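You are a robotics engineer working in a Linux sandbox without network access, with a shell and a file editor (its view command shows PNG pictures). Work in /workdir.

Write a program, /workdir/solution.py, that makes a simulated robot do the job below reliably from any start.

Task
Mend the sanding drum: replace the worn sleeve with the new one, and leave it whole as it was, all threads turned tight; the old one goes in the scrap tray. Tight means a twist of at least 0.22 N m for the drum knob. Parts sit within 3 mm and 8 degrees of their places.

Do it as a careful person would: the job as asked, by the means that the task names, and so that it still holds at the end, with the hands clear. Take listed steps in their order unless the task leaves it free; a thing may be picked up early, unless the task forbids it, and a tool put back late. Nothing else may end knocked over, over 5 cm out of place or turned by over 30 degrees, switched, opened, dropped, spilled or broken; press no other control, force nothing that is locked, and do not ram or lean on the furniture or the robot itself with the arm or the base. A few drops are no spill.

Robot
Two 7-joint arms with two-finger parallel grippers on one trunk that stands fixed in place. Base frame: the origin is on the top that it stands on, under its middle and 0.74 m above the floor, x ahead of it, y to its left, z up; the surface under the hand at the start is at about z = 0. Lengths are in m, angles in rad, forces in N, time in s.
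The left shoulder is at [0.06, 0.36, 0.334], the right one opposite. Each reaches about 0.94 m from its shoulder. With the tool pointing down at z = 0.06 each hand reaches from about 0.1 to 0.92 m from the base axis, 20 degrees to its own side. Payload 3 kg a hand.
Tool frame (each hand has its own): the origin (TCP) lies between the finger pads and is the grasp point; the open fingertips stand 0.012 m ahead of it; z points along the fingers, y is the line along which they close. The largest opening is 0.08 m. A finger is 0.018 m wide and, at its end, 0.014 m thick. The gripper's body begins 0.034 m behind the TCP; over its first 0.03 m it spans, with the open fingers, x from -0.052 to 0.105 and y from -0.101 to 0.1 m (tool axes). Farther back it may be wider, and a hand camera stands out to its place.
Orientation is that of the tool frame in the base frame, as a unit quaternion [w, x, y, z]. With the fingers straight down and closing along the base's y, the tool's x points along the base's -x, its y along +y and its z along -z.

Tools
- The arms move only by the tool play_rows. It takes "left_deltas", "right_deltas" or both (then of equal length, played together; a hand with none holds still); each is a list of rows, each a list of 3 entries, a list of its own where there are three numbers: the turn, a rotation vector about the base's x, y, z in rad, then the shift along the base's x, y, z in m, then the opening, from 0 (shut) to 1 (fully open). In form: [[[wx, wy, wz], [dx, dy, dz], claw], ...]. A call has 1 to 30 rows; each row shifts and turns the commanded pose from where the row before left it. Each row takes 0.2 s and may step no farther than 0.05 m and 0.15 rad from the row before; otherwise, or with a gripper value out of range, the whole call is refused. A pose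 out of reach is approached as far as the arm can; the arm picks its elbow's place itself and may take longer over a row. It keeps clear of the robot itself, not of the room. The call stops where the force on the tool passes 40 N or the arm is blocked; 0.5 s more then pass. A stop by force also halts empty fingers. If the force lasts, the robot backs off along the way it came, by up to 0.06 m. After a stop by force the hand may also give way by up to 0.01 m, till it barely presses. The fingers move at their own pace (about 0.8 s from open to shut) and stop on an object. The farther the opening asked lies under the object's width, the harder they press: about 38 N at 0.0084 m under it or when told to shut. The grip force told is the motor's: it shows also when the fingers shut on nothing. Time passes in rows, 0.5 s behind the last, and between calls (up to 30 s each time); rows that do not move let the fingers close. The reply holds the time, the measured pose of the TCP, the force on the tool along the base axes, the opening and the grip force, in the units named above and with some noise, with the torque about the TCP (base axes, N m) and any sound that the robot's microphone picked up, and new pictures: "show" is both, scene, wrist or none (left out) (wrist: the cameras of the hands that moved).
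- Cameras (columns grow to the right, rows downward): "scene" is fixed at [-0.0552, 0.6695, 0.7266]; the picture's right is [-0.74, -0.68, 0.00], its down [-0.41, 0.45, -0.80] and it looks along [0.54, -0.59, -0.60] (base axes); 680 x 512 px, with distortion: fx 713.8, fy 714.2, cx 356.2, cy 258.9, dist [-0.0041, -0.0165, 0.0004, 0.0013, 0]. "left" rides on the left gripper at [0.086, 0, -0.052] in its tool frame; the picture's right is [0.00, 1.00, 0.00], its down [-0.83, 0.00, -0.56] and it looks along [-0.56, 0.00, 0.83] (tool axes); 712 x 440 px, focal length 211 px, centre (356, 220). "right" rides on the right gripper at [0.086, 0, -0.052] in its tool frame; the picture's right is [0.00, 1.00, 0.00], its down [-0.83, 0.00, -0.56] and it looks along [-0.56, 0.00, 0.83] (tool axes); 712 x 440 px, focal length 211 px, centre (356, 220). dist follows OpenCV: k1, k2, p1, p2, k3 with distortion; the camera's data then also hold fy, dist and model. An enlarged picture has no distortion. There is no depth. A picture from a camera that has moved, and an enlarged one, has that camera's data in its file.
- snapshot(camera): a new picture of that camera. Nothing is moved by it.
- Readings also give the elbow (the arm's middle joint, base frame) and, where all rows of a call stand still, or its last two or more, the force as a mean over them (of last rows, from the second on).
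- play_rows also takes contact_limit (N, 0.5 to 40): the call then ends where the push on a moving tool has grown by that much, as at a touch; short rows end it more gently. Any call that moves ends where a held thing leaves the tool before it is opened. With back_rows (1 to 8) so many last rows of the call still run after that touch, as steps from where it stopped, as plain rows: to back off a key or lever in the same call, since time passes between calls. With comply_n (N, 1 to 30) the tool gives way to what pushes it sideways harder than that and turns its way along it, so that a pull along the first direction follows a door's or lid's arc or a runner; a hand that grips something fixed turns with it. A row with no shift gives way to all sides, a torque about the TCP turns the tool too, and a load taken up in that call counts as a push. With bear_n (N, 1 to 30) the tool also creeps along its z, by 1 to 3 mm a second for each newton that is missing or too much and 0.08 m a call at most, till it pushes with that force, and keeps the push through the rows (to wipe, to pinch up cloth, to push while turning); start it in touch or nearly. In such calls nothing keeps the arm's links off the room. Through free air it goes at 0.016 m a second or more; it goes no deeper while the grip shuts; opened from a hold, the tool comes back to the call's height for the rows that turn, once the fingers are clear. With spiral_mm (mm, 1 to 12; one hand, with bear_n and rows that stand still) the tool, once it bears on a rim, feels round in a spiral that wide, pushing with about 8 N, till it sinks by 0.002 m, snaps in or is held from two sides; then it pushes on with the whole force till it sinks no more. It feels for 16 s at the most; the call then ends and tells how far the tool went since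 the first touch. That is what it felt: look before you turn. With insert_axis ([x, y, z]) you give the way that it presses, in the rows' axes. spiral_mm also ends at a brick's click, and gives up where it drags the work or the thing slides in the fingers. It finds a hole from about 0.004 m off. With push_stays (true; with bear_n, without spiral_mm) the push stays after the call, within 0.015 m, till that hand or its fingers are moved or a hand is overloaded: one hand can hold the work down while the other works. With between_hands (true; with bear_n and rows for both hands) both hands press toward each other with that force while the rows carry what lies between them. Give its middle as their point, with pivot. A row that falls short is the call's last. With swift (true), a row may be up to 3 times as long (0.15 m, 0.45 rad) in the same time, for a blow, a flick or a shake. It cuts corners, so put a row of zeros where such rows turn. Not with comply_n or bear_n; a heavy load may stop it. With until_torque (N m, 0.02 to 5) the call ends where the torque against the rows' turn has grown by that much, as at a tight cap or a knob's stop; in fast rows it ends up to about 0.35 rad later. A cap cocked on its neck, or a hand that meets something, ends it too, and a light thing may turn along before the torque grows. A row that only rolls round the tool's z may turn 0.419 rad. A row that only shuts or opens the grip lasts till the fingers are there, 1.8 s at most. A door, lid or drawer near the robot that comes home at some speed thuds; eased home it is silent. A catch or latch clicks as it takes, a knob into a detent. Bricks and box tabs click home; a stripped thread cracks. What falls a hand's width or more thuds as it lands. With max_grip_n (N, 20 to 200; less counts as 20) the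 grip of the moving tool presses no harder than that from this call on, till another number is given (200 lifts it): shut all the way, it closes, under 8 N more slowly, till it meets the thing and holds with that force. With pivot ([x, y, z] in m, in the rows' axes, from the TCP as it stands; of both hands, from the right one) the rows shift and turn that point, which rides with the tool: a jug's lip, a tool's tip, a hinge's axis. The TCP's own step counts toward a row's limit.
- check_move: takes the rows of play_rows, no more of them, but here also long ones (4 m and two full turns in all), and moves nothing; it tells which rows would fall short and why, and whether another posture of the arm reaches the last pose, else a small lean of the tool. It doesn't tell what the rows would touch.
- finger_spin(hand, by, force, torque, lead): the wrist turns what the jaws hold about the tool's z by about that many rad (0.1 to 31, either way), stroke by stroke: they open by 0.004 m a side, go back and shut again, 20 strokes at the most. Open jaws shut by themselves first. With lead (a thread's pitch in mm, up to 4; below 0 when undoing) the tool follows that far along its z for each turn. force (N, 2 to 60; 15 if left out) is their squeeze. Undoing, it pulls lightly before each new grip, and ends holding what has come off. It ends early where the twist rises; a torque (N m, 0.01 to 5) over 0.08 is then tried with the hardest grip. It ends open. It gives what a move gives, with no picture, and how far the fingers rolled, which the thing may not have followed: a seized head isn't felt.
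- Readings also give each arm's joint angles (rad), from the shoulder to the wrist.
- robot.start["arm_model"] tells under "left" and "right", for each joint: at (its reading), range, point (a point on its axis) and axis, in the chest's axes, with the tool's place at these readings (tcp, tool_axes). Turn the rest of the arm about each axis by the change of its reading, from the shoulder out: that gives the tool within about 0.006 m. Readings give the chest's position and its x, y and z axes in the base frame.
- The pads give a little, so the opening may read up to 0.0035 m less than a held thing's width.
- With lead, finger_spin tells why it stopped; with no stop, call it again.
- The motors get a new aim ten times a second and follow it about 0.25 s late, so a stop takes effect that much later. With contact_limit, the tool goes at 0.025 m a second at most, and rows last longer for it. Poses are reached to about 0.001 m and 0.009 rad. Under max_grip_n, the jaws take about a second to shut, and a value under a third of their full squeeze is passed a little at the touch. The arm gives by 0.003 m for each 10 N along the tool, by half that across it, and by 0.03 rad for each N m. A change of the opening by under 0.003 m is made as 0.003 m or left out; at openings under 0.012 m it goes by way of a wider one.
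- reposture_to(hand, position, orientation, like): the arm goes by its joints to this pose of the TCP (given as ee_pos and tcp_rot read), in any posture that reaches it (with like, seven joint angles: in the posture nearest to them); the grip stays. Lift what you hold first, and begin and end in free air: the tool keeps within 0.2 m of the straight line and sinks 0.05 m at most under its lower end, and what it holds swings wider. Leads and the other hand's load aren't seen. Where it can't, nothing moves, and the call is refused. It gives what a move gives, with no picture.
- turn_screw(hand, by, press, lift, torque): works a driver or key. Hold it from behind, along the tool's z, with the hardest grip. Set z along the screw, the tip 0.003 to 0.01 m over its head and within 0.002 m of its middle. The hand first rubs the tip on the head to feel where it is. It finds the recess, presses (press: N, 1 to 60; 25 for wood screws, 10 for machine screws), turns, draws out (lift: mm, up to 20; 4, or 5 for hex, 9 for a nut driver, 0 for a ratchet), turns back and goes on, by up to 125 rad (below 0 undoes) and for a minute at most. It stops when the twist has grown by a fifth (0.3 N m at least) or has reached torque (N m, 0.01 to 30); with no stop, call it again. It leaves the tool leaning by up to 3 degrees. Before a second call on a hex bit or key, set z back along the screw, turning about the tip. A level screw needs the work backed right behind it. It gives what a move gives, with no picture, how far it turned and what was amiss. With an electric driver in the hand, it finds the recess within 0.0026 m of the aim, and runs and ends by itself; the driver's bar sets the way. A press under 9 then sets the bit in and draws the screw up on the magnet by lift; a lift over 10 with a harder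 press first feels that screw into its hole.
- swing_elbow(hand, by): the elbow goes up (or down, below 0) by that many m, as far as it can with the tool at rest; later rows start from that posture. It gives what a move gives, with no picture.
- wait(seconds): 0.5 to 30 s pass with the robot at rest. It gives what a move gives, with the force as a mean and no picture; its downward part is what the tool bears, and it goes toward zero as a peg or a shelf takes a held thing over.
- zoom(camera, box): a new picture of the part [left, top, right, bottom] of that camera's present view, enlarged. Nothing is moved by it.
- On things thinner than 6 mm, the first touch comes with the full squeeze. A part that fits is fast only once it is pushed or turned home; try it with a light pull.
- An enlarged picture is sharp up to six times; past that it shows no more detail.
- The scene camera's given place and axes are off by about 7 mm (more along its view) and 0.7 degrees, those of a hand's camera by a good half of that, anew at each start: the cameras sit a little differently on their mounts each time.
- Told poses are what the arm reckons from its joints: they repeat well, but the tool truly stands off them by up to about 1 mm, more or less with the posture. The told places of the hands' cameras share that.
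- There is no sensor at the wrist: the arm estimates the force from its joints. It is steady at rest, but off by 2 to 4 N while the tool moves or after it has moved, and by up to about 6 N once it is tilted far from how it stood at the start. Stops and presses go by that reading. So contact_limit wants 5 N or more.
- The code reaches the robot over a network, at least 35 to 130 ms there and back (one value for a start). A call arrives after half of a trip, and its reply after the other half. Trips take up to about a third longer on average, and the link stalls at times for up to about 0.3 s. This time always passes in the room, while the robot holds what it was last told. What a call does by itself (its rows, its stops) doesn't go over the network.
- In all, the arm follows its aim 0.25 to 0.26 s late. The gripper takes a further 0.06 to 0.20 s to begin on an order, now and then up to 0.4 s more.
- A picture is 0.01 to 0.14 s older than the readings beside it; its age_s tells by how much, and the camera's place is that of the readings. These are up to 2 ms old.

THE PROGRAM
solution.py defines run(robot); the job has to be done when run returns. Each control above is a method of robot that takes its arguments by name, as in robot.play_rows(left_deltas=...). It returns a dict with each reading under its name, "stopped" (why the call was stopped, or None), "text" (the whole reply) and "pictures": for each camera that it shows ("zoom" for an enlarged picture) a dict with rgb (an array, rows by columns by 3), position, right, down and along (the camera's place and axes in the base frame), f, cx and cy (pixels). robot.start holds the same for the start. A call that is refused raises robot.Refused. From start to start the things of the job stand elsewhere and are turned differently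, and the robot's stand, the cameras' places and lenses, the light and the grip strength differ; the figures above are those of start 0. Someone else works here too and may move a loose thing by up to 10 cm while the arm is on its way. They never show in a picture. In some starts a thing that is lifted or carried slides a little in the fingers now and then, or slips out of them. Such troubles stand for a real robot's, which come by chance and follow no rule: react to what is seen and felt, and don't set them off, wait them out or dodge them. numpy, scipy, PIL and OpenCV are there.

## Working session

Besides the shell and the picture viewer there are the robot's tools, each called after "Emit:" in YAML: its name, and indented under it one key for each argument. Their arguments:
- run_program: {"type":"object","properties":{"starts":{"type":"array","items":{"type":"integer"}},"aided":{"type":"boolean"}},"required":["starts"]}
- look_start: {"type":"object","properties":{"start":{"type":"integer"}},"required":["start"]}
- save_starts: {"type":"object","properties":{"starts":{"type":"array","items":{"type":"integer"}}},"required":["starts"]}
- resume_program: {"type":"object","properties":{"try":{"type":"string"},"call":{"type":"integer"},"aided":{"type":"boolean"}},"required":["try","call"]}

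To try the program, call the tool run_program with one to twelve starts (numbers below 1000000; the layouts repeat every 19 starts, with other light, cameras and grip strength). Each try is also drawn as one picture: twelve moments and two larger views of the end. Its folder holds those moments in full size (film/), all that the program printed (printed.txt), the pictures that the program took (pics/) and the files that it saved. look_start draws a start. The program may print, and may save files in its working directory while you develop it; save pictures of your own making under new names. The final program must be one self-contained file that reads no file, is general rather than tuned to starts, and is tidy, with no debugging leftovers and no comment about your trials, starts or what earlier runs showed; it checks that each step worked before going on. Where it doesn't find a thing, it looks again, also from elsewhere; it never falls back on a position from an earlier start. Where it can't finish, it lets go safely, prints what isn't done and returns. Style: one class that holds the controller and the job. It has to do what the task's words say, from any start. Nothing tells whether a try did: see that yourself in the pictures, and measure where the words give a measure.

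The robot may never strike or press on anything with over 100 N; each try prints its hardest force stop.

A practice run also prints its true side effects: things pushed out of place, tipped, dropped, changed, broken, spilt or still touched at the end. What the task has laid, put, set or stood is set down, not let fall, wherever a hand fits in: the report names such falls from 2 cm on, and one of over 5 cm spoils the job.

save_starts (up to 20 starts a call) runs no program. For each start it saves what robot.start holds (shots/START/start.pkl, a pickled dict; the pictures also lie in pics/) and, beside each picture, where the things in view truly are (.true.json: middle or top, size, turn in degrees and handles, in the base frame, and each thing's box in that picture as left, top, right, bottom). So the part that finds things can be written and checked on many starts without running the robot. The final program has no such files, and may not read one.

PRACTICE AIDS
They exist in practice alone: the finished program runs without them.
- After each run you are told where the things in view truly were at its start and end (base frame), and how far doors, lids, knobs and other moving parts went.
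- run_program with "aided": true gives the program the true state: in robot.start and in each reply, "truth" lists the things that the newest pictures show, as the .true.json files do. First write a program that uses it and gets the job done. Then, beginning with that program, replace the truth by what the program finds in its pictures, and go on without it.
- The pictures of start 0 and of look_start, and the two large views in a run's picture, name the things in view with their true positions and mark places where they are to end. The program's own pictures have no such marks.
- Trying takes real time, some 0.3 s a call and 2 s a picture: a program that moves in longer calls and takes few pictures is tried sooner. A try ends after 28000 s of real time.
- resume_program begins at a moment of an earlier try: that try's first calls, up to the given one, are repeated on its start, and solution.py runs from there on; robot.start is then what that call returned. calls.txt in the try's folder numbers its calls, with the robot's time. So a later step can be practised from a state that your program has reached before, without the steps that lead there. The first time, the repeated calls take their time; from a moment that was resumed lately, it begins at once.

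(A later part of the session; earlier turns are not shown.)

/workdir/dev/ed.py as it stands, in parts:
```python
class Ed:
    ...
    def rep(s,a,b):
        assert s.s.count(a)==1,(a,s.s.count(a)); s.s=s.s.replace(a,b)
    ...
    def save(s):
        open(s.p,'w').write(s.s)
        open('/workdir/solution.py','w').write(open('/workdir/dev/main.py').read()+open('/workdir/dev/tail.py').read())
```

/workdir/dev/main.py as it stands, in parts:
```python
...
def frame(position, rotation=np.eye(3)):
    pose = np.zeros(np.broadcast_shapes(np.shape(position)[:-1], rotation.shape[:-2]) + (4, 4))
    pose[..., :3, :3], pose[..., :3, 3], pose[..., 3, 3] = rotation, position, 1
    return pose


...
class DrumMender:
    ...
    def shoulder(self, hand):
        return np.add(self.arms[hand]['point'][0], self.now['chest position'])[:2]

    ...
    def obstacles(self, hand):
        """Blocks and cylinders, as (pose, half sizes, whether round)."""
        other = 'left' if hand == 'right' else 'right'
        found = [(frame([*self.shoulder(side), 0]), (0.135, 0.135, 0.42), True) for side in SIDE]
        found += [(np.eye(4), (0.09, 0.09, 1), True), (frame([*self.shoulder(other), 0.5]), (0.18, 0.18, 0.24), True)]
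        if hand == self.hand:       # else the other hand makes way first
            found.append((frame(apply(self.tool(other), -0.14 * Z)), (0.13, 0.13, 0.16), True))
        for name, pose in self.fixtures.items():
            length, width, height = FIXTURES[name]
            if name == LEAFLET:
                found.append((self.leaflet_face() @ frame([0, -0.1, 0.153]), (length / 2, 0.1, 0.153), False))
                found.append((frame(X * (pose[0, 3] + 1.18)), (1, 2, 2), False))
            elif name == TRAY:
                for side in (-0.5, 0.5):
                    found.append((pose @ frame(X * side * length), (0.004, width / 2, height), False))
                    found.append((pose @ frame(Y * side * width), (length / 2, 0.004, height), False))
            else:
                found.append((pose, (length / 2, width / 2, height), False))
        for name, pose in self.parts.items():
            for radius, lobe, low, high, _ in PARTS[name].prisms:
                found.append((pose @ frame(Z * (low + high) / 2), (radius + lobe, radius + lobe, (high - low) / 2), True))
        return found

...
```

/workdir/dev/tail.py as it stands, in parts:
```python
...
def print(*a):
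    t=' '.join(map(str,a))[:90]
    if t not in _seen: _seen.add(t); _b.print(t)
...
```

```bash
cd /workdir; sed -n 780,1200p dev/main.py; cat dev/tail.py; cat dev/ed.py
```

```text
        else:
            points = grid(np.arange(0.15, 0.56, 0.03), drum[1] + np.arange(-0.42, 0.43, 0.03), [0])
            reach = {side: np.linalg.norm(points[:, :2] - self.shoulder(side), axis=1) for side in SIDE}
            prices = 5 * np.linalg.norm(points - drum, axis=1) + 15 * np.maximum(points[:, 0] - 0.45, 0)
            prices += 15 * np.maximum(0.35 - np.minimum(*reach.values()), 0)
            prices += BARRED * (self.in_tray(points) | (reach[hand] < 0.34) | (reach[hand] > 0.72))
        room = self.gaps(hand, points + Z * 0.015).min(axis=0)
        prices += 3 * np.exp((0.03 - room) / 0.025) + BARRED * (room < 0.03)
        best = np.argsort(prices)[:12]
        return points[best], prices[best]

    def entry(self, name, place):
        """Height from which a part is lowered to its place."""
        return STUD_TOP + 0.008 + self.foot(name, np.eye(3)) - PARTS[name].seat if place == DRUM else 0.03

    def placement(self, hand, name, hold, goal, limit=BARRED):
        """The cheapest way to set down a part so held: at its goal, or else nearer upright on the table."""
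        best = SimpleNamespace(cost=limit, place=None)
        upright = righting(DOWN @ hold[:3, 2]) @ DOWN @ hold[:3, :3]
        for place in dict.fromkeys([goal, TABLE]):
            if place == DRUM and name != KNOB and hold[2, 2] > -0.8:
                continue
            spots, spot_prices = self.spots(hand, place)
            lies = np.unique(np.outer(PARTS[name].rests, [-1, 1])) if place != DRUM else [0]
            for lie in sorted(lies, key=abs):
                rotation = turn(Y * lie) @ upright
                ends = next(rest for rest, most in PARTS[name].rests if abs(lie) <= most)
                price = 10 * (place != goal) + 6 * ends * (place == TABLE) + 15 * abs(abs(lie) - ends)
                if price + spot_prices.min() < best.cost:
                    height = PARTS[name].seat if place == DRUM else self.foot(name, rotation)
                    poses = frame((spots + Z * height)[:, None], headings(16) @ rotation).reshape(-1, 4, 4)
                    costs = self.rate_descent(hand, poses @ np.linalg.inv(hold), max(HOVER, self.entry(name, place)))[0]
                    costs += price + np.repeat(spot_prices, 16)
                    if costs.min() < best.cost:
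                        best = SimpleNamespace(cost=costs.min(), place=place, pose=poses[costs.argmin()])
        return best

    def plan_carry(self, name, goal):
        """The hand and grasp that suit both taking the part and setting it down."""
        tools, holds = self.grasps(name, np.arange(-1, 1.01, 0.1))
        skew = np.pi - tilt(holds)
        best = SimpleNamespace(cost=BARRED, hand=None)
        for hand in sorted(SIDE, key=lambda side: side != self.hand):
            costs = self.rate_descent(hand, tools, HOVER + 0.04 * self.on_drum(self.parts[name]))[0]
            costs += 1.5 * (skew > 0.05) + skew * (8 if name == DISC else 1) + self.unsteadiness(name, holds)
            costs += 0.6 * (hand != self.hand)
            tried = set()
            for index in np.argsort(costs):
                kind = tuple(holds[index, :3, 2].round(2))
                if costs[index] < best.cost and kind not in tried:
                    tried.add(kind)
                    way = self.placement(hand, name, holds[index], goal, best.cost - costs[index])
                    if way.place:
                        best = SimpleNamespace(cost=costs[index] + way.cost, hand=hand, grasp=tools[index])
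        if best.hand is None:
            self.search(name)
            raise RuntimeError(f'there is no way to take the {name}')
        return best.hand, best.grasp

    def plan_spin(self, way):
        """The hand and grasp that leave the wrist most room to turn the knob that way."""
        tools, holds = self.grasps(KNOB, [0])
        options = []
        for hand in SIDE:
            costs, joints = self.rate_descent(hand, tools, HOVER)
            wrist = np.mean(self.arms[hand]['range'][6]) + 1.55 * way * SIDE[hand]
            costs += np.abs(joints[:, 6] - wrist) + 5 * np.maximum(joints[:, 3] - 2.7, 0) + 0.8 * (hand != self.hand)
            costs += 4 * self.unsteadiness(KNOB, holds)
            options.append((costs.min(), hand, tools[costs.argmin()]))
        cost, hand, grasp = min(options, key=lambda option: option[0])
        if cost >= BARRED:
            raise RuntimeError('there is no way to reach the knob')
        return hand, grasp

    # ------------------------------------------------------------------ handling

    def take(self, name, hand, grasp):
        """Go down round the part, looking at it over and at the grasp, and shut the fingers."""
        self.use(hand)
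        self.grip(OPENING)
        self.travel(raised(grasp, HOVER))
        for _ in range(2):
            before = self.parts[name].copy()
            after = self.see(name)
            swing = angles(after[:3, :3] @ before[:3, :3].T)[2]
            if abs(swing) > 0.55:
                raise RuntimeError(f'the {name} has been turned')
            grasp = frame(after[:3, 3], turn(Z * swing)) @ frame(-before[:3, 3]) @ grasp
            above = raised(grasp, self.tool()[2, 3] - grasp[2, 3])
            if above[2, 3] - grasp[2, 3] > 0.02:
                self.move(above)
            self.settle(grasp, touch=7)
            if np.linalg.norm(self.tool()[:3, 3] - grasp[:3, 3]) > 0.004:
                raise self.failure(grasp, f'something is in the way to the {name}')
        self.grip(0, max_grip_n=PARTS[name].squeeze)
        if not 0.014 < self.width() < 0.048:
            self.grip(OPENING)
            raise self.failure(grasp, f'the fingers missed the {name}')
        self.held, self.hold = name, np.linalg.inv(self.tool()) @ self.parts.pop(name)
        if name != KNOB and np.linalg.inv(self.hold)[2, 3] < 0:
            self.hold = self.hold @ frame(0 * Z, DOWN)

    def look_at_hold(self):
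        """See how the part now sits in the fingers; tells whether it showed."""
        for shift, lean in ((0.003, 0.08), (0.008, 0.3)):
            pose = self.sight(self.held, [self.tool() @ self.hold], shift, lean)
            if pose is not None:
                self.hold = np.linalg.inv(self.tool()) @ pose
                return True
        return False

    def look_at_place(self, name, place):
        """See where the drum or the tray stands now."""
        if place == TRAY:
            for heading in (None, 0, 1.3, -1.3):
                self.go_look(self.fixtures[TRAY][:3, 3], [0.03, 0, 0.25], heading)
                if self.map_fixtures([self.picture()], [TRAY]):
                    return
            raise RuntimeError('the tray is not to be seen')
        if place == DRUM:
            top = DISC if name == KNOB else SPINDLE
            if top not in self.parts:
                self.search(top)
            self.go_look(self.parts[top][:3, 3] * (X + Y) + Z * STUD_TOP, [0.08, 0, 0.095])
            self.see(top)

    def lower(self, name, place, height):
        """Lower the held part by touch until its middle is at that height."""
        leeway = 0.02 if place == TABLE else 0.01 if name == KNOB else 0.003

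        def short():
            return (self.tool() @ self.hold)[2, 3] - height

        def press(force, beyond):
            return self.move(raised(self.tool(), -short() - beyond), touch=force)

        touched = press(9, 0.006) if place == DRUM else press(6, 0.018)
        if place == DRUM and touched and short() > leeway:
            self.play([(0 * Z, 0 * Z)] * 3, bear_n=10, spiral_mm=4, insert_axis=[0, 0, -1])
            touched = short() < leeway or press(12, 0.006)
        if not touched or short() > leeway + 0.003:
            raise RuntimeError(f'the {name} did not come to rest on the {place}')

    def release(self):
        """Open, go up and see where the part was left."""
        name, self.held = self.held, None
        self.parts[name] = self.tool() @ self.hold
        self.grip(OPENING)
        self.move(raised(self.tool(), HOVER))
        self.see(name)

    def put(self, goal):
        """Set the held part down at its goal, or on the table for a better grasp."""
        name = self.held
        way = self.placement(self.hand, name, self.hold, goal)
        if way.place in (DRUM, TRAY):
            self.look_at_place(name, way.place)
            way = self.placement(self.hand, name, self.hold, way.place)
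        if way.place is None:
            raise RuntimeError(f'there is no way to set the {name} down')
        above = raised(way.pose, self.entry(name, way.place))
        self.travel(above @ np.linalg.inv(self.hold))
        if not self.look_at_hold() and way.place == DRUM:
            return self.put(TABLE)
        now = self.tool() @ self.hold
        rotation = righting(now[:3, 2]) @ now[:3, :3] if tilt(above) < 0.01 else now[:3, :3]
        self.settle(frame(above[:3, 3], rotation) @ np.linalg.inv(self.hold))
        self.lower(name, way.place, way.pose[2, 3])
        self.release()
        self.setbacks += way.place != goal and tilt(self.parts[name]) > 1

    def spin_knob(self, way):
        """Take the knob and turn it a run of strokes on (1) or off (-1); tells why the run stopped."""
        self.take(KNOB, *self.plan_spin(way))
        options = {'force': 15, 'torque': TIGHT} if way > 0 else {'force': 40}
        stopped = self.call('finger_spin', hand=self.hand, by=31 * way, lead=PITCH_MM * way, **options)['stopped'] or ''
        if 'still held' not in stopped:
            self.release()
        return stopped

    # ------------------------------------------------------------------ the job

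    def in_tray(self, points):
        local = np.abs(apply(np.linalg.inv(self.fixtures[TRAY]), points))
        return np.all(local[..., :2] < np.divide(FIXTURES[TRAY][:2], 2), axis=-1)

    def arrived(self, name, goal):
        pose = self.parts[name]
        if goal == DRUM:
            leeway = 0.016 if name == KNOB else 0.003
            return tilt(pose) < 0.1 and -0.003 < pose[2, 3] - PARTS[name].seat < leeway
        if goal == TRAY:
            return self.in_tray(apply(pose, self.rims(name) * 0.8)).all() and pose[2, 3] - self.foot(name, pose) < 0.01
        return not self.on_drum(pose)

    def survey(self, hand):
        """Map the table with this hand's camera, find the drum and calibrate the camera on it."""
        self.use(hand)
        views = []
        for y in (0.06, -0.05, -0.16):
            self.travel(frame([0.29, SIDE[hand] * y, 0.27] + self.random.normal(0, 0.004 * self.setbacks, 3) * (X + Y), DOWN))
            views.append(self.picture())
        ahead = (np.abs(MAP[..., 0] - 0.3) < 0.2) & (np.abs(MAP[..., 1]) < 0.5)
        self.wood[hand] = np.nanmedian([self.on_map(view, self.tint(view.rgb), 0)[ahead] for view in views], axis=(0, 1))
        self.map_fixtures(views)
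        if BASE not in self.fixtures or TRAY not in self.fixtures:
            raise RuntimeError('the drum or the tray is not to be seen')
        for name in (KNOB, DISC, WORN, SPINDLE):
            self.parts[name] = raised(self.fixtures[BASE], PARTS[name].seat)
        self.search(KNOB)
        self.calibrate()
        return True

    def find(self, name):
        if name not in self.parts:
            self.search(name)
        return True

    def bring(self, name, goal):
        """Do the next thing that gets the part to its goal; tells whether it is there."""
        if not self.held:
            self.find(name)
            if self.arrived(name, goal):
                return True
            if name == KNOB and self.on_drum(self.parts[name]):
                self.spin_knob(-1)
            else:
                self.take(name, *self.plan_carry(name, goal))
        if self.held:
            self.put(goal)
        return False

    def tighten(self):
        """Screw the knob on; it is done when it takes the full twist and sits down on the disc."""
        if not self.bring(KNOB, DRUM) or 'torque asked' not in self.spin_knob(1):
            return False
        if self.parts[KNOB][2, 3] - PARTS[KNOB].seat > 0.003:
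            self.spin_knob(-1)
            raise RuntimeError('the knob went tight before it was down')
        return True

    def check_scrap(self):
        """See that the worn sleeve is still in the tray."""
        if not self.held and WORN in self.parts:
            self.look_at_place(WORN, TRAY)
            self.go_look(self.parts[WORN][:3, 3], [0, 0, 0.14])
            self.see(WORN)
        return self.bring(WORN, TRAY)

    def clear_hands(self):
        """Set down what is still held and take the hand out of the way."""
        if self.held and self.setbacks < 3:
            self.put(TABLE)
        elif self.held:
            self.move(raised(self.tool(), -self.tool()[2, 3]), touch=6)
            self.release()
        self.rest()
        return True

    def persist(self, step):
        """Repeat a step until it tells that it is done; tells whether it got there."""
        self.setbacks, self.failed = 0, {hand: [] for hand in SIDE}
        for _ in range(ROUNDS):
            try:
                if step():
                    return True
            except (RuntimeError, self.robot.Refused) as error:
                self.setbacks += 1
                print('Setback:', error)
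        return False

    def mend(self):
        steps = [
            ('survey the table with the left hand', partial(self.survey, 'left')),
            ('survey the table with the right hand', partial(self.survey, 'right')),
            ('find the new sleeve', partial(self.find, NEW)),
            ('take off the knob', partial(self.bring, KNOB, TABLE)),
            ('take off the clamp disc', partial(self.bring, DISC, TABLE)),
            ('put the worn sleeve in the scrap tray', partial(self.bring, WORN, TRAY)),
            ('fit the new sleeve', partial(self.bring, NEW, DRUM)),
            ('fit the clamp disc', partial(self.bring, DISC, DRUM)),
            ('screw the knob tight', self.tighten),
            ('check the scrap tray', self.check_scrap),
        ]
        while steps and self.persist(steps[0][1]):
            steps.pop(0)
        undone = [title for title, _ in steps]
        if not self.persist(self.clear_hands):
            undone.append('take the hands clear')
        print('Not done: ' + '; '.join(undone) if undone else 'The drum is mended.')


def run(robot):
    DrumMender(robot).mend()


# ---- development harness
import time as _time, pickle as _pickle, traceback as _tb
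import builtins as _b
_seen=set()
def print(*a):
    t=' '.join(map(str,a))[:90]
    if t not in _seen: _seen.add(t); _b.print(t)
class Dev(DrumMender):
    def __init__(s, robot):
        s.log=open('log.txt','w'); s.truth={}; s.k=0; s.nsb=0; s.t0=_time.time()
        if 'arm_model' not in robot.start: raise SystemExit('no model')
        super().__init__(robot)
    def w(s,*a): s.log.write(f"{s.now['t']:.0f} "+' '.join(str(x) for x in a)+'\n'); s.log.flush()
    def call(s,control,**a):
        try: r=super().call(control,**a)
        except s.robot.Refused as e: s.w('REFUSED',control,str(e)[:200],a if control!='play_rows' else ''); raise
        for t in r.get('truth',[]) or []:
            if 'centre' in t: s.truth[t['name']]=t
        if control not in('zoom','snapshot'):
            h=s.hand; extra=[l[:110] for l in r['text'].split('\n') if not l.startswith(('left_','right_','chest','t:','truth','head pan')) and 'joints allow' not in l]
            o={k:v for k,v in a.items() if k in('contact_limit','spiral_mm','by','max_grip_n')}
            s.w('  c',control[:6],h[0],o or '',np.round(s.now[h+'_ee_pos'],4).tolist(),'w',s.width(),'F',s.now[h+'_force'],'q',np.round(s.now[h+'_joint angles'],2).tolist(),extra or '')
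        return r
    def fit(s,view,name,guess,shift,lean):
        r=super().fit(view,name,guess,shift,lean); s.view=view
        if r[0]>=s.best[0]: s.best=r
        return r
    def sight(s,name,guesses,shift=0.004,lean=0.05):
        s.best=(-1,None); s.view=None; p=super().sight(name,guesses,shift,lean); s.k+=1; sc,q=s.best
        t=s.truth.get({KNOB:'drum knob',SPINDLE:'sanding drum'}.get(name,name)); e=''
        if t and q is not None: e=f"err {(s.tool()[:3,:3].T@((q[:3,3]-t['centre'])*([1,1,0] if name==SPINDLE else 1))*1000).round(1)} truetilt {t['tilt']}"
        s.w('sight',s.k,name,'held' if s.held==name else '',len(guesses),f'{sc:.2f}','FAIL' if p is None else '',None if q is None else (q[:3,3].round(4).tolist(),round(float(np.degrees(tilt(q))),1)),'d',None if q is None else ((q[:3,3]-guesses[0][:3,3])*1000).round(1),e)
        if s.view is not None:
            im=np.clip(s.view.rgb[...,::-1],0,255).astype(np.uint8).copy()
            if sc<0.62 or len(guesses)>2: _pickle.dump(dict(rgb=cv2.imencode('.png',im)[1],lens=s.view.lens,eye=s.view.eye,name=name,guesses=guesses,wood=s.wood[s.hand],truth=t,shift=shift,lean=lean),open(f's{s.k:03d}.pkl','wb'))
            P,_=s.outline(name,apply(np.linalg.inv(q),s.view.eye))
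            for u in s.project(s.view,apply(q,P)): cv2.circle(im,tuple(np.clip(u,-99,999).round().astype(int).tolist()),1,(0,255,0),-1)
            cv2.putText(im,f'{s.k} {name} {sc:.2f}',(4,16),0,0.55,(0,255,255),1); cv2.imwrite(f's{s.k:03d}.jpg',im)
        return p
    def map_fixtures(s,views,names=FIXTURES):
        r=super().map_fixtures(views,names); s.w('map',[(n,s.fixtures[n][:2,3].round(3).tolist(),int(np.degrees(yaw(s.fixtures[n])))) for n in r],'missed',[n for n in names if n not in r]); return r
    def settle(s,goal,touch=None):
        r=super().settle(goal,touch); m=np.linalg.inv(goal)@s.tool(); s.w('  settled',(m[:3,3]*1000).round(1),(angles(m[:3,:3])*1000).round(0),r); return r
    def calibrate(s):
        super().calibrate(); m=s.mount[s.hand]; s.w('cal',s.hand,((apply(m,s.camera[s.hand].eye)-s.camera[s.hand].eye)*1000).round(1),(angles(m[:3,:3])*1000).round(1))
    def take(s,name,hand,grasp):
        s.w('TAKE',name,hand,grasp[:3,3].round(3),'lean',round(float(np.pi-tilt(grasp)),2),'yaw',round(float(yaw(grasp)),2)); super().take(name,hand,grasp)
    def lower(s,name,place,height):
        s.w('LOWER',name,place,(s.tool()@s.hold)[:3,3].round(4),'hold',(s.hold[:3,3]*1000).round(1),s.hold[:3,2].round(2))
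        try: super().lower(name,place,height)
        finally: s.w('lowered short',round(((s.tool()@s.hold)[2,3]-height)*1000,1))
    def persist(s,step):
        def wrapped():
            try: return step()
            except Exception as e:
                s.w('SETBACK',repr(e)[:150],s.nsb)
                if s.setbacks<3: _pickle.dump({k:({a:b for a,b in v.items() if a not in('pictures','truth')} if k=='now' else v) for k,v in s.__dict__.items() if k in('now','fixtures','parts','hand','held','hold','mount','wood','failed','claw','setbacks')},open(f'state{s.nsb}.pkl','wb'))
                s.nsb+=1; raise
        s.w('STEP',getattr(step,'func',step).__name__,getattr(step,'args',''),f'real {_time.time()-s.t0:.0f}'); return super().persist(wrapped)
def run(robot):
    Dev(robot).mend()
class Ed:
    def __init__(s,p): s.p=p; s.s=open(p).read()
    def rep(s,a,b):
        assert s.s.count(a)==1,(a,s.s.count(a)); s.s=s.s.replace(a,b)
    def between(s,a,b,new):
        i=s.s.index(a); j=s.s.index(b,i); assert s.s.count(a)==1; s.s=s.s[:i]+new+s.s[j:]
    def save(s):
        open(s.p,'w').write(s.s)
        open('/workdir/solution.py','w').write(open('/workdir/dev/main.py').read()+open('/workdir/dev/tail.py').read())
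```

```bash
cd /workdir; cat > /tmp/e.py <<'EOF'
import sys; sys.path.insert(0,'dev')
from ed import Ed
e=Ed('dev/main.py')
e.rep("""        found += [(np.eye(4), (0.09, 0.09, 1), True), (frame([*self.shoulder(other), 0.5]), (0.18, 0.18, 0.24), True)]
""","""        found += [(np.eye(4), (0.07, 0.07, 0.11), True), (np.eye(4), (0.045, 0.045, 1), True),
                  (frame([*self.shoulder(other), 0.5]), (0.18, 0.18, 0.24), True)]
""")
e.save()
EOF
python3 /tmp/e.py; awk 'length>120{print FILENAME": "FNR": "length}' dev/main.py; ls runs | tail -15
```

```text
dev/main.py: 195: 122
dev/main.py: 226: 122
dev/main.py: 265: 125
dev/main.py: 266: 126
dev/main.py: 279: 124
dev/main.py: 306: 124
dev/main.py: 533: 123
dev/main.py: 981: 126
dev/main.py: 984: 121
020_start13
020_start14
020_start15
020_start16
020_start17
020_start4
020_start7
020_start8
020_start9
021_start12
021_start2
021_start4
021_start6
021_start7
021_start9
```

Emit:
run_program:
  starts: [4,7,6]
  aided: true

```text
start 4: the program ran to its end; ended at 902 s after 429 calls; force stops 0; side effects: none; picture: runs/022_start4/film.png
truly, at the start (base frame, m): sanding drum middle [0.274, 0.143, 0.075], turned -139.0 degrees; new sleeve middle [0.366, 0.205, 0.021], turned 34.0 degrees; clamp disc middle [0.274, 0.143, 0.132], turned -139.0 degrees; drum knob middle [0.274, 0.143, 0.154], turned -139.0 degrees; worn sleeve middle [0.274, 0.143, 0.09], turned -139.0 degrees; scrap tray top [0.353, -0.139, 0.004], turned 68.0 degrees; leaflet middle [0.575, 0.018, 0.133], turned -86.0 degrees; scrap tray middle [0.353, -0.139, 0.018], turned -112.0 degrees; spares board middle [0.332, 0.362, 0.012], turned -80.0 degrees
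truly, at the end (base frame, m): sanding drum middle [0.274, 0.14, 0.075], turned -138.0 degrees; new sleeve middle [0.274, 0.14, 0.09], turned 83.0 degrees; clamp disc middle [0.274, 0.139, 0.132], turned -51.0 degrees; drum knob middle [0.274, 0.14, 0.154], turned -168.0 degrees; worn sleeve middle [0.353, -0.14, 0.042], turned -124.0 degrees; scrap tray top [0.353, -0.139, 0.004], turned 68.0 degrees; spares board middle [0.332, 0.362, 0.012], turned -80.0 degrees
Setback: there is no clear way
Setback: the knob slipped out of the fingers
Setback: the clamp disc slipped out of the fingers
The drum is mended.

start 7: the program ran to its end; ended at 921 s after 405 calls; force stops 0; side effects: none; picture: runs/022_start7/film.png
truly, at the start (base frame, m): sanding drum middle [0.274, 0.002, 0.075], turned -114.0 degrees; new sleeve middle [0.314, 0.285, 0.047], turned -149.0 degrees; clamp disc middle [0.274, 0.002, 0.132], turned -114.0 degrees; drum knob middle [0.274, 0.002, 0.154], turned -114.0 degrees; worn sleeve middle [0.274, 0.002, 0.09], turned -114.0 degrees; scrap tray top [0.266, -0.315, 0.004], turned 85.0 degrees; leaflet middle [0.535, -0.031, 0.133], turned -90.0 degrees; spares board middle [0.253, 0.264, 0.012], turned -92.0 degrees; scrap tray middle [0.266, -0.315, 0.018], turned -95.0 degrees
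truly, at the end (base frame, m): sanding drum middle [0.276, -0.002, 0.075], turned 90.0 degrees; new sleeve middle [0.276, -0.002, 0.09], turned 44.0 degrees; clamp disc middle [0.277, -0.002, 0.132], turned 23.0 degrees; drum knob middle [0.276, -0.002, 0.154], turned -74.0 degrees; worn sleeve middle [0.28, -0.291, 0.042], turned 132.0 degrees; scrap tray top [0.266, -0.316, 0.004], turned 85.0 degrees; scrap tray middle [0.266, -0.316, 0.018], turned -95.0 degrees
Setback: the knob slipped out of the fingers
Setback: the worn sleeve slipped out of the fingers
Setback: the clamp disc slipped out of the fingers
The drum is mended.

start 6: the program ran to its end; ended at 871 s after 407 calls; force stops 0; side effects: none; picture: runs/022_start6/film.png
truly, at the start (base frame, m): sanding drum middle [0.273, -0.043, 0.075], turned -135.0 degrees; new sleeve middle [0.483, 0.25, 0.021], turned 98.0 degrees; clamp disc middle [0.273, -0.043, 0.132], turned -135.0 degrees; drum knob middle [0.273, -0.043, 0.154], turned -135.0 degrees; worn sleeve middle [0.273, -0.043, 0.09], turned -135.0 degrees; scrap tray top [0.354, -0.359, 0.004], turned 84.0 degrees; leaflet middle [0.6, -0.196, 0.133], turned -87.0 degrees; scrap tray middle [0.354, -0.359, 0.018], turned -96.0 degrees; spares board middle [0.344, 0.208, 0.012], turned -82.0 degrees
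truly, at the end (base frame, m): sanding drum middle [0.274, -0.045, 0.075], turned -133.0 degrees; new sleeve middle [0.273, -0.046, 0.09], turned -133.0 degrees; clamp disc middle [0.274, -0.046, 0.132], turned -172.0 degrees; drum knob middle [0.274, -0.045, 0.154], turned 138.0 degrees; worn sleeve middle [0.353, -0.36, 0.042], turned 21.0 degrees; scrap tray top [0.354, -0.36, 0.004], turned 84.0 degrees; scrap tray middle [0.354, -0.36, 0.018], turned -96.0 degrees
Setback: there is no clear way
The drum is mended.
```

View /workdir/runs/022_start7/film.png

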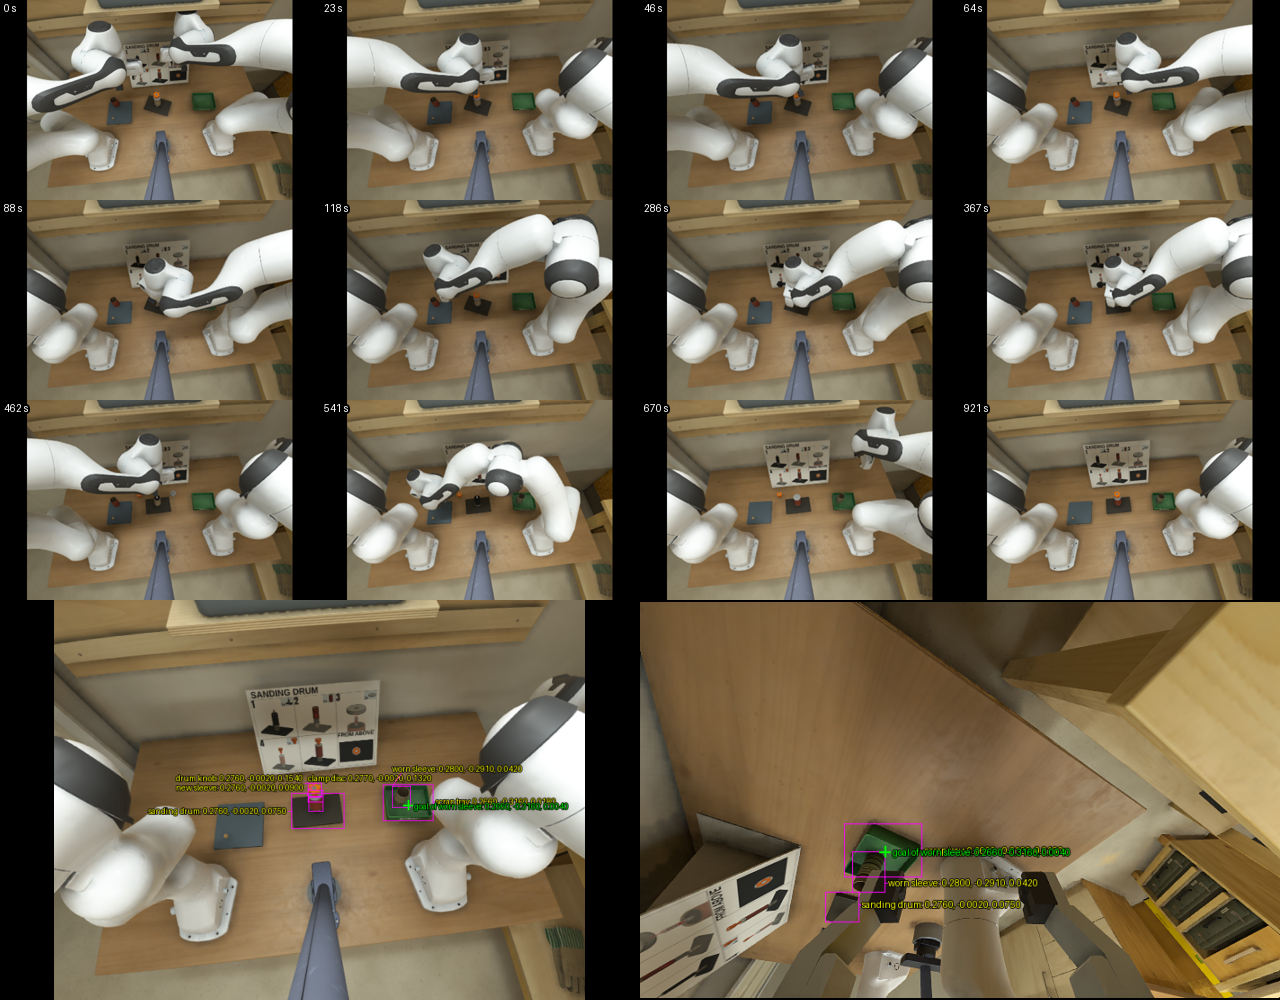

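```bash
cd /workdir; grep -n "map \[" runs/022_start7/log.txt | cut -c1-200; grep -n "STEP\|SETBACK\|finger" runs/022_start7/log.txt | cut -c1-420; ls runs/022_start7 | grep -v "^s[0-9]"
```

```text
14:18 map [('leaflet', [0.464, -0.004], 89), ('drum base', [0.276, 0.004], 65), ('scrap tray', [0.268, -0.32], 85), ('spares board', [0.256, 0.264], 175)] missed []
18:23 map [('drum base', [0.272, 0.004], 70)] missed []
54:68 map [('drum base', [0.276, 0.004], 65), ('scrap tray', [0.268, -0.324], 85), ('spares board', [0.256, 0.272], 89)] missed ['leaflet']
57:72 map [('drum base', [0.272, 0.008], 70)] missed []
79:96 map [('drum base', [0.272, 0.004], 70)] missed []
84:102 map [('drum base', [0.272, 0.004], 65), ('scrap tray', [0.268, -0.324], 85), ('spares board', [0.252, 0.264], 85)] missed []
145:338 map [('drum base', [0.272, 0.004], 65)] missed []
229:463 map [('drum base', [0.272, 0.0], 95)] missed []
250:496 map [('scrap tray', [0.268, -0.316], 89)] missed []
340:608 map [('drum base', [0.276, 0.0], 89), ('scrap tray', [0.268, -0.316], 85)] missed ['spares board']
464:906 map [('scrap tray', [0.268, -0.316], 85)] missed []
1:0 STEP survey ('left',) real 0
38:44 STEP survey ('right',) real 23
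76:91 STEP find ('new sleeve',) real 47
90:113 STEP bring ('knob', 'table') real 65
108:200   c finger r {'by': -31} [0.274, 0.002, 0.1693] w 0.0554 F [-1.2, 0.4, -0.7] q [0.87, -0.09, 0.18, 2.66, 0.02, 0.56, -3.26] ['fingers rolled: -16.755', 'strokes: 6']
123:286   c finger r {'by': -31} [0.274, 0.0021, 0.172] w 0.0554 F [-0.7, 1.3, -0.2] q [0.88, -0.09, 0.16, 2.66, 0.05, 0.56, -3.28] ['fingers rolled: -16.755', 'strokes: 6']
139:327   c finger r {'by': -31} [0.2739, 0.0018, 0.1788] w 0.0364 F [1.1, -0.5, -1.6] q [1.08, -0.11, -0.05, 2.65, -0.01, 0.59, -3.24] ['fingers rolled: -7.33', 'strokes: 3', 'stopped: it has come off its thread and is still held']
142:330 SETBACK RuntimeError('the knob slipped out of the fingers') 0
159:367   c finger r {'by': -31} [0.2736, -0.0007, 0.1758] w 0.0388 F [-0.2, -0.1, -1.1] q [1.17, -0.11, -0.14, 2.66, -0.02, 0.58, -3.29] ['fingers rolled: -4.206', 'strokes: 3', 'stopped: it has come off its thread and is still held']
172:384 STEP bring ('clamp disc', 'table') real 201
211:431 STEP bring ('worn sleeve', 'scrap tray') real 221
226:456 SETBACK RuntimeError('the worn sleeve slipped out of the fingers') 1
262:506 STEP bring ('new sleeve', 'drum') real 267
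308:566 STEP bring ('clamp disc', 'drum') real 294
337:605 SETBACK RuntimeError('the clamp disc slipped out of the fingers') 2
373:653 STEP tighten  real 343
436:795   c finger r {'by': 31} [0.2763, -0.0019, 0.1691] w 0.0554 F [1.0, 0.4, -1.6] q [0.49, -0.1, 0.56, 2.66, 0.1, 0.56, 1.65] ['fingers rolled: 19.373', 'strokes: 7']
455:898   c finger r {'by': 31} [0.2761, -0.0021, 0.1656] w 0.0558 F [-0.7, 0.1, -0.3] q [0.65, -0.08, 0.38, 2.66, 0.05, 0.56, -1.02] ['fingers rolled: 18.623', 'strokes: 8', 'stopped: the twist at the wrist rose to the torque asked for']
459:900 STEP check_scrap  real 458
469:911 STEP clear_hands  real 463
calls.txt
film
film.png
log.txt
pics
printed.txt
solution.py
state0.pkl
state1.pkl
state2.pkl
```

```bash
cd /workdir; sed -n 136,232p runs/022_start7/log.txt | cut -c1-260
```

```text
302 sight 28 knob  1 0.78  ([0.2738, 0.0027, 0.1611], 0.5) d [-0.5  0.  -0.1] err [ 0.1  0.7 -0.1] truetilt 0
302   settled [-0.6 -0.2  0. ] [-4. -0.  2.] False
304   c play_r r {'max_grip_n': 200} [0.2744, 0.0021, 0.1726] w 0.0364 F [1.5, -2.1, 1.4] q [1.04, -0.09, 0.0, 2.66, -0.01, 0.57, 0.95] 
327   c finger r {'by': -31} [0.2739, 0.0018, 0.1788] w 0.0364 F [1.1, -0.5, -1.6] q [1.08, -0.11, -0.05, 2.65, -0.01, 0.59, -3.24] ['fingers rolled: -7.33', 'strokes: 3', 'stopped: it has come off its thread and is still held']
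329   c play_r r  [0.2733, 0.0015, 0.2272] w 0.0 F [0.3, 0.1, -1.5] q [1.08, -0.22, -0.04, 2.62, -0.01, 0.74, -3.23] ['stopped in row 3 (right hand): the held thing left the tool; the commanded pose is now the measured one']
330   c play_r r  [0.2734, 0.0015, 0.2269] w 0.0575 F [0.3, 0.1, -1.5] q [1.08, -0.22, -0.04, 2.62, -0.01, 0.74, -3.23] 
330 SETBACK RuntimeError('the knob slipped out of the fingers') 0
337   c repost r  [0.2925, 0.0042, 0.2698] w 0.0575 F [0.7, 1.4, 1.2] q [1.0, -0.27, -0.0, 2.54, -0.0, 0.87, 1.0] 
338   c play_r r  [0.2912, 0.0042, 0.2697] w 0.0575 F [0.8, 0.6, 1.8] q [1.0, -0.27, 0.0, 2.54, 0.0, 0.87, 1.01] 
338 map [('drum base', [0.272, 0.004], 65)] missed []
339   c play_r r  [0.2922, 0.0035, 0.2511] w 0.0575 F [0.7, 0.0, -1.2] q [1.0, -0.23, 0.0, 2.55, -0.0, 0.83, 1.0] 
339 sight 29 knob  2 0.77  ([0.2743, 0.0028, 0.1617], 0.8) d [ 2.3 -1.2  7.2] err [-0.3  0.8  0.3] truetilt 0
339 TAKE knob right [0.274 0.003 0.173] lean 0.0 yaw 0.16
341   c play_r r  [0.2923, 0.0033, 0.2503] w 0.0575 F [0.4, -0.3, -1.5] q [1.0, -0.23, 0.0, 2.56, -0.0, 0.82, 1.0] 
342   c play_r r  [0.2743, 0.0027, 0.2329] w 0.0575 F [-0.5, -0.1, 0.2] q [1.03, -0.23, 0.0, 2.61, 0.01, 0.76, 0.87] 
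342 sight 30 knob  1 0.79  ([0.2743, 0.0026, 0.1618], 0.3) d [-0.1 -0.2  0.1] err [-0.4  0.6  0.2] truetilt 0
344   c play_r r  [0.2742, 0.0027, 0.2333] w 0.0575 F [0.1, 0.4, -1.1] q [1.03, -0.23, 0.01, 2.61, -0.0, 0.76, 0.87] 
347   c play_r r {'contact_limit': 7} [0.2743, 0.003, 0.1724] w 0.0575 F [0.1, 0.3, 0.6] q [1.02, -0.09, 0.02, 2.65, -0.0, 0.58, 0.88] 
348   c play_r r {'contact_limit': 7} [0.2744, 0.0028, 0.173] w 0.0575 F [0.2, -0.5, -0.4] q [1.02, -0.09, 0.02, 2.65, -0.0, 0.58, 0.88] 
348   settled [-0.1  0.2  0.3] [ 0. -4.  3.] False
348 sight 31 knob  1 0.75  ([0.2739, 0.0026, 0.1617], 0.3) d [-0.4 -0.  -0.1] err [-0.   0.6  0.3] truetilt 0
348   settled [-0.5  0.1  0.2] [ 0. -4.  4.] False
350   c play_r r {'max_grip_n': 200} [0.2747, 0.0023, 0.173] w 0.0364 F [-0.2, 1.2, 0.6] q [1.02, -0.09, 0.02, 2.65, 0.01, 0.58, 0.87] 
367   c finger r {'by': -31} [0.2736, -0.0007, 0.1758] w 0.0388 F [-0.2, -0.1, -1.1] q [1.17, -0.11, -0.14, 2.66, -0.02, 0.58, -3.29] ['fingers rolled: -4.206', 'strokes: 3', 'stopped: it has come off its thread and is still held']
369   c play_r r  [0.2734, -0.0013, 0.2274] w 0.0388 F [-0.2, -0.7, -0.7] q [1.16, -0.23, -0.13, 2.63, -0.04, 0.74, -3.28] 
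375   c repost r  [0.3606, 0.1236, 0.227] w 0.0388 F [1.8, -0.6, 1.0] q [1.01, 0.19, 0.01, 2.11, 0.0, 0.84, 1.01] 
378   c play_r r  [0.3609, 0.1239, 0.0591] w 0.0388 F [0.1, -1.0, -0.7] q [1.0, 0.52, 0.02, 2.13, -0.0, 0.48, 1.02] 
378 sight 32 knob held 1 0.75  ([0.358, 0.1244, 0.0504], 0.5) d [-2.2  0.   2.6] err [ 1.   0.4 -0.4] truetilt 1
379   c play_r r  [0.3626, 0.1234, 0.0568] w 0.0388 F [0.5, -0.1, -0.8] q [1.0, 0.53, 0.01, 2.13, -0.01, 0.49, 1.02] 
379   settled [ 0.3 -0.2  0.4] [5. 6. 0.] False
379 LOWER knob table [0.3597 0.1238 0.0481] hold [2.9 0.4 8.7] [ 0.  0. -1.]
381   c play_r r {'contact_limit': 6} [0.363, 0.1238, 0.0279] w 0.0388 F [1.2, 0.2, 0.6] q [1.0, 0.6, 0.01, 2.1, -0.01, 0.44, 1.02] ['stopped in row 10 (right hand): the force on the tool changed by as much as was asked; the commanded pose now ']
381 lowered short 0.7
383   c play_r r  [0.3628, 0.1233, 0.0279] w 0.0578 F [0.7, 0.1, 0.4] q [1.0, 0.6, 0.01, 2.11, -0.01, 0.44, 1.02] 
384   c play_r r  [0.3629, 0.1231, 0.088] w 0.0578 F [-0.9, -1.8, -1.5] q [0.99, 0.46, 0.02, 2.14, -0.01, 0.55, 1.02] 
384 sight 33 knob  1 0.82  ([0.3611, 0.1237, 0.018], 0.4) d [ 1.1 -0.5 -1.2] err [-0.1  0.7  1. ] truetilt 0
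384 STEP bring ('clamp disc', 'table') real 201
384 TAKE clamp disc left [0.274 0.003 0.141] lean 0.0 yaw -0.7
390   c play_r r  [0.3627, 0.1233, 0.28] w 0.0578 F [1.6, 0.7, 0.1] q [0.97, 0.12, 0.04, 2.05, -0.0, 0.97, 1.02] 
391   c repost r  [0.3429, -0.0107, 0.2802] w 0.0578 F [0.2, 0.7, 0.1] q [0.9, -0.23, -0.01, 2.47, -0.0, 0.9, 0.53] 
392   c repost r  [0.3234, -0.1448, 0.2796] w 0.0578 F [0.5, 0.5, -0.9] q [0.69, -0.59, 0.0, 2.78, -0.0, 0.96, -0.04] 
394   c repost r  [0.3802, -0.2524, 0.2799] w 0.0578 F [0.8, 0.6, -1.3] q [0.32, -0.6, 0.0, 2.79, -0.0, 0.96, -0.77] 
396   c repost r  [0.3898, -0.4354, 0.2797] w 0.0578 F [0.2, 0.0, -1.1] q [-0.22, -0.6, -0.01, 2.79, -0.01, 0.96, -1.68] 
398   c repost r  [0.3236, -0.5716, 0.2805] w 0.0578 F [1.3, 0.3, -0.6] q [-0.63, -0.6, -0.05, 2.79, -0.03, 0.96, -2.43] 
400   c repost r  [0.2499, -0.6403, 0.2795] w 0.0578 F [1.8, 1.0, -0.6] q [-0.92, -0.6, -0.06, 2.79, -0.04, 0.96, -3.04] 
400   c play_r r  [0.2502, -0.6399, 0.2598] w 0.0578 F [1.8, 0.9, 0.5] q [-0.91, -0.57, -0.06, 2.82, -0.04, 0.88, -3.03] 
402   c play_r l  [0.2501, 0.6402, 0.2603] w 0.0581 F [1.3, -1.8, -0.8] q [-0.96, -0.56, -0.02, 2.82, -0.01, 0.89, 0.61] 
403   c play_r l  [0.2501, 0.6403, 0.2808] w 0.0581 F [-0.8, -0.9, 0.6] q [-0.96, -0.6, -0.02, 2.79, -0.01, 0.96, 0.61] 
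404   c repost l  [0.3271, 0.5687, 0.2802] w 0.0581 F [1.0, 0.6, 0.7] q [-0.65, -0.6, -0.01, 2.79, -0.01, 0.96, 0.47] 
406   c repost l  [0.3966, 0.4025, 0.2802] w 0.0581 F [0.1, -0.3, -1.1] q [-0.12, -0.6, -0.0, 2.78, -0.0, 0.96, 0.55] 
408   c repost l  [0.3631, 0.2087, 0.2804] w 0.0581 F [-0.3, -0.5, -0.1] q [0.46, -0.6, 0.0, 2.79, -0.0, 0.96, 0.68] 
409   c repost l  [0.2884, 0.1096, 0.2799] w 0.0581 F [0.5, 0.5, -0.5] q [0.82, -0.6, 0.01, 2.79, 0.0, 0.96, 0.58] 
410   c repost l  [0.2738, 0.0023, 0.2797] w 0.0581 F [-0.1, -0.9, 0.1] q [1.05, -0.33, -0.02, 2.57, -0.01, 0.91, 0.34] 
412   c play_r l  [0.2739, 0.0031, 0.2014] w 0.0581 F [1.3, -1.7, -0.6] q [1.03, -0.18, -0.0, 2.65, -0.0, 0.67, 0.34] 
412 sight 34 clamp disc  1 0.86  ([0.2753, 0.0011, 0.1336], 1.6) d [ 1.4 -1.5  1.6] err [-0.2  0.3 -1.6] truetilt 0
413   c play_r l  [0.2755, 0.0009, 0.2016] w 0.0581 F [0.9, -1.1, 0.2] q [1.04, -0.17, -0.01, 2.65, 0.0, 0.66, 0.32] 
416   c play_r l {'contact_limit': 7} [0.2758, 0.0011, 0.143] w 0.0581 F [0.2, -1.4, -0.1] q [1.03, -0.01, 0.0, 2.67, -0.0, 0.49, 0.34] 
416   settled [-0.4  0.3 -0.2] [-1.  3. -4.] False
416 sight 35 clamp disc  1 0.77  ([0.2752, 0.0011, 0.133], 0.9) d [-0.2 -0.  -0.6] err [-0.1  0.1 -1. ] truetilt 0
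417   c play_r l {'contact_limit': 7} [0.2746, 0.0013, 0.1419] w 0.0581 F [0.0, -0.5, 0.1] q [1.03, -0.01, 0.0, 2.67, -0.0, 0.48, 0.33] 
417   settled [ 0.6 -0.2  0.3] [-1.  3.  4.] False
418   c play_r l {'max_grip_n': 200} [0.2746, 0.0013, 0.1419] w 0.0428 F [0.0, -0.6, 0.2] q [1.03, -0.01, 0.0, 2.67, -0.0, 0.48, 0.33] 
420   c play_r l  [0.2744, 0.0012, 0.2007] w 0.0428 F [-0.6, -1.2, -1.5] q [1.02, -0.17, 0.01, 2.64, 0.0, 0.67, 0.33] 
422   c repost l  [0.3597, -0.1166, 0.1999] w 0.0428 F [0.4, -0.6, -0.9] q [0.99, 0.22, 0.02, 2.15, -0.0, 0.78, 1.01] 
424   c play_r l  [0.3593, -0.1157, 0.0439] w 0.0428 F [1.2, 0.6, -0.2] q [0.99, 0.55, 0.02, 2.15, -0.02, 0.45, 1.02] 
424 sight 36 clamp disc held 1 0.79  ([0.3609, -0.1155, 0.0334], 1.5) d [ 1.  -0.  -1.6] err [-1.9 -0.5 -0.4] truetilt 0
425   c play_r l  [0.3587, -0.1156, 0.0443] w 0.0428 F [0.0, -0.2, 0.4] q [0.96, 0.55, 0.04, 2.15, 0.0, 0.46, 1.0] 
426   c play_r l  [0.3587, -0.1163, 0.044] w 0.0428 F [1.3, -0.5, 0.0] q [0.96, 0.55, 0.05, 2.14, 0.0, 0.48, 0.99] 
426   settled [-0.  -0.2  0.6] [-3.  7.  4.] False
426 LOWER clamp disc table [ 0.36   -0.1161  0.0334] hold [-1.6  0.2 10.5] [ 0.03 -0.   -1.  ]
428   c play_r l {'contact_limit': 6} [0.3588, -0.1162, 0.0143] w 0.0428 F [0.4, -0.7, 0.3] q [0.96, 0.62, 0.04, 2.12, -0.0, 0.42, 0.99] ['stopped in row 9 (left hand): the force on the tool changed by as much as was asked; the commanded pose now li']
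428 lowered short -0.3
429   c play_r l  [0.3588, -0.1162, 0.0142] w 0.0578 F [0.2, -0.9, -0.2] q [0.96, 0.62, 0.04, 2.12, -0.0, 0.42, 0.99] 
431   c play_r l  [0.3584, -0.1159, 0.074] w 0.0578 F [0.6, 0.6, 0.4] q [0.96, 0.48, 0.05, 2.16, 0.0, 0.52, 0.99] 
431 sight 37 clamp disc  1 0.87  ([0.3592, -0.1162, 0.005], 1.1) d [-0.9 -0.2  1.2] err [-0.2 -0.2 -1. ] truetilt 0
431 STEP bring ('worn sleeve', 'scrap tray') real 221
431 TAKE worn sleeve left [0.275 0.001 0.121] lean 0.4 yaw 2.44
436   c play_r l  [0.3585, -0.1161, 0.0739] w 0.0578 F [0.5, 0.7, 0.4] q [0.96, 0.48, 0.05, 2.16, 0.0, 0.53, 0.99] 
438   c play_r l  [0.3585, -0.1167, 0.2001] w 0.0578 F [0.8, -0.1, 0.2] q [0.94, 0.22, 0.06, 2.14, 0.01, 0.79, 0.99] 
445   c repost l  [0.2754, 0.0007, 0.1999] w 0.0578 F [-0.1, 1.7, 1.7] q [0.8, 0.03, 0.18, 2.36, 0.12, 1.14, -2.92] 
445   c play_r l  [0.2747, 0.0014, 0.181] w 0.0578 F [-0.5, 1.2, 0.9] q [0.8, 0.06, 0.19, 2.38, 0.11, 1.09, -2.92] 
445 sight 38 worn sleeve  1 0.84  ([0.2751, 0.0011, 0.0896], 0.3) d [-0.   0.1 -0.4] err [ 0.2 -0.2  0.4] truetilt 0
447   c play_r l  [0.2749, 0.0017, 0.181] w 0.0578 F [-0.8, 1.3, 0.8] q [0.8, 0.06, 0.19, 2.38, 0.11, 1.09, -2.92] 
450   c play_r l {'contact_limit': 7} [0.2752, 0.0007, 0.1205] w 0.0578 F [0.3, 1.4, 0.4] q [0.8, 0.2, 0.19, 2.39, 0.1, 0.94, -2.92] 
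450   settled [ 0.3  0.3 -0. ] [-3.  0. -4.] False
450 sight 39 worn sleeve  1 0.79  ([0.2753, 0.001, 0.09], 0.5) d [ 0.1 -0.1  0.4] err [ 0.2 -0.2 -0.1] truetilt 0
450   settled [0.3 0.3 0.4] [-3.  0. -4.] False
452   c play_r l {'max_grip_n': 20} [0.2751, 0.0008, 0.1206] w 0.0422 F [-0.8, 0.5, -0.3] q [0.8, 0.2, 0.19, 2.39, 0.09, 0.95, -2.91] 
455   c play_r l  [0.2755, 0.001, 0.232] w 0.0211 F [-0.5, 0.2, 1.3] q [0.78, -0.03, 0.21, 2.33, 0.12, 1.22, -2.92] ['stopped in row 6 (left hand): the held thing left the tool; the commanded pose is now the measured one']
456   c play_r l  [0.2756, 0.0013, 0.232] w 0.0581 F [-0.7, 0.2, 0.9] q [0.78, -0.03, 0.21, 2.33, 0.13, 1.23, -2.92] 
456 SETBACK RuntimeError('the worn sleeve slipped out of the fingers') 1
462   c repost l  [0.2922, 0.0038, 0.2699] w 0.0581 F [0.7, -0.9, 0.5] q [0.93, -0.29, 0.06, 2.55, 0.02, 0.88, 0.98] 
463   c play_r l  [0.2922, 0.0038, 0.2699] w 0.0581 F [0.7, -0.9, 0.6] q [0.93, -0.29, 0.06, 2.55, 0.02, 0.88, 0.98] 
463 map [('drum base', [0.272, 0.0], 95)] missed []
465   c play_r l  [0.2913, -0.0046, 0.25] w 0.0581 F [0.2, -0.8, 0.2] q [0.96, -0.23, 0.04, 2.56, 0.02, 0.82, 0.73] 
465 sight 40 worn sleeve  2 0.84  ([0.2749, 0.0008, 0.0908], 0.5) d [2.9 0.8 0.8] err [-0.9  0.1 -0.8] truetilt 0
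465 TAKE worn sleeve left [0.275 0.001 0.122] lean 0.3 yaw 2.44
```

```bash
cd /workdir; grep -n "" runs/022_start7/calls.txt | sed -n 118,150p | cut -c1-170; ls runs/022_start7/film
```

```text
118:118 288.3 s zoom
119:119 289.6 s play_rows
120:120 296.3 s reposture_to
121:121 297.1 s play_rows
122:122 297.1 s zoom
123:123 298.1 s play_rows
124:124 301.7 s play_rows
125:125 302.5 s play_rows
126:126 302.6 s zoom
127:127 304.2 s play_rows
128:128 327.3 s finger_spin
129:129 328.9 s play_rows
130:130 330.4 s play_rows
131:131 337.2 s reposture_to
132:132 338.0 s play_rows
133:133 338.1 s snapshot
134:134 339.4 s play_rows
135:135 339.5 s zoom
136:136 341.2 s play_rows
137:137 342.4 s play_rows
138:138 342.5 s zoom
139:139 343.5 s play_rows
140:140 347.3 s play_rows
141:141 348.1 s play_rows
142:142 348.1 s zoom
143:143 349.7 s play_rows
144:144 367.4 s finger_spin
145:145 368.9 s play_rows
146:146 375.4 s reposture_to
147:147 377.8 s play_rows
148:148 377.9 s zoom
149:149 378.9 s play_rows
150:150 381.4 s play_rows
00_0s.png
01_23s.png
02_46s.png
03_64s.png
04_88s.png
05_118s.png
06_286s.png
07_367s.png
08_462s.png
09_541s.png
10_670s.png
11_921s.png
```

```bash
cd /workdir; cat > solution.py <<'EOF'
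import numpy as np
def show(tag, r):
    ts={t['name']:t for t in r.get('truth',[]) or []}
    print(tag, r['t'], r.get('right_ee_pos'), r.get('right_grip_width'), r.get('right_force'), r.get('right_wrist_torque'), r.get('stopped'),
          [(n,ts[n].get('centre'),ts[n].get('turn'),ts[n].get('tilt')) for n in ('sanding drum','drum knob','clamp disc') if n in ts])
def run(robot):
    show('start', robot.start)
    r=robot.snapshot(camera='scene'); show('snap', r)
    print([t for t in r['truth'] if t['name']=='sanding drum'])
    for k in range(8):
        r=robot.play_rows(right_deltas=[[[0,0,0.25],[0,0,0.0001],0.0]]*2, show='scene'); show('roll', r)
    r=robot.play_rows(right_deltas=[[[0,0,0],[0,0,0.003],0.0]]*5, contact_limit=6, show='scene'); show('pull', r)
EOF
```

```text
(no output)
```

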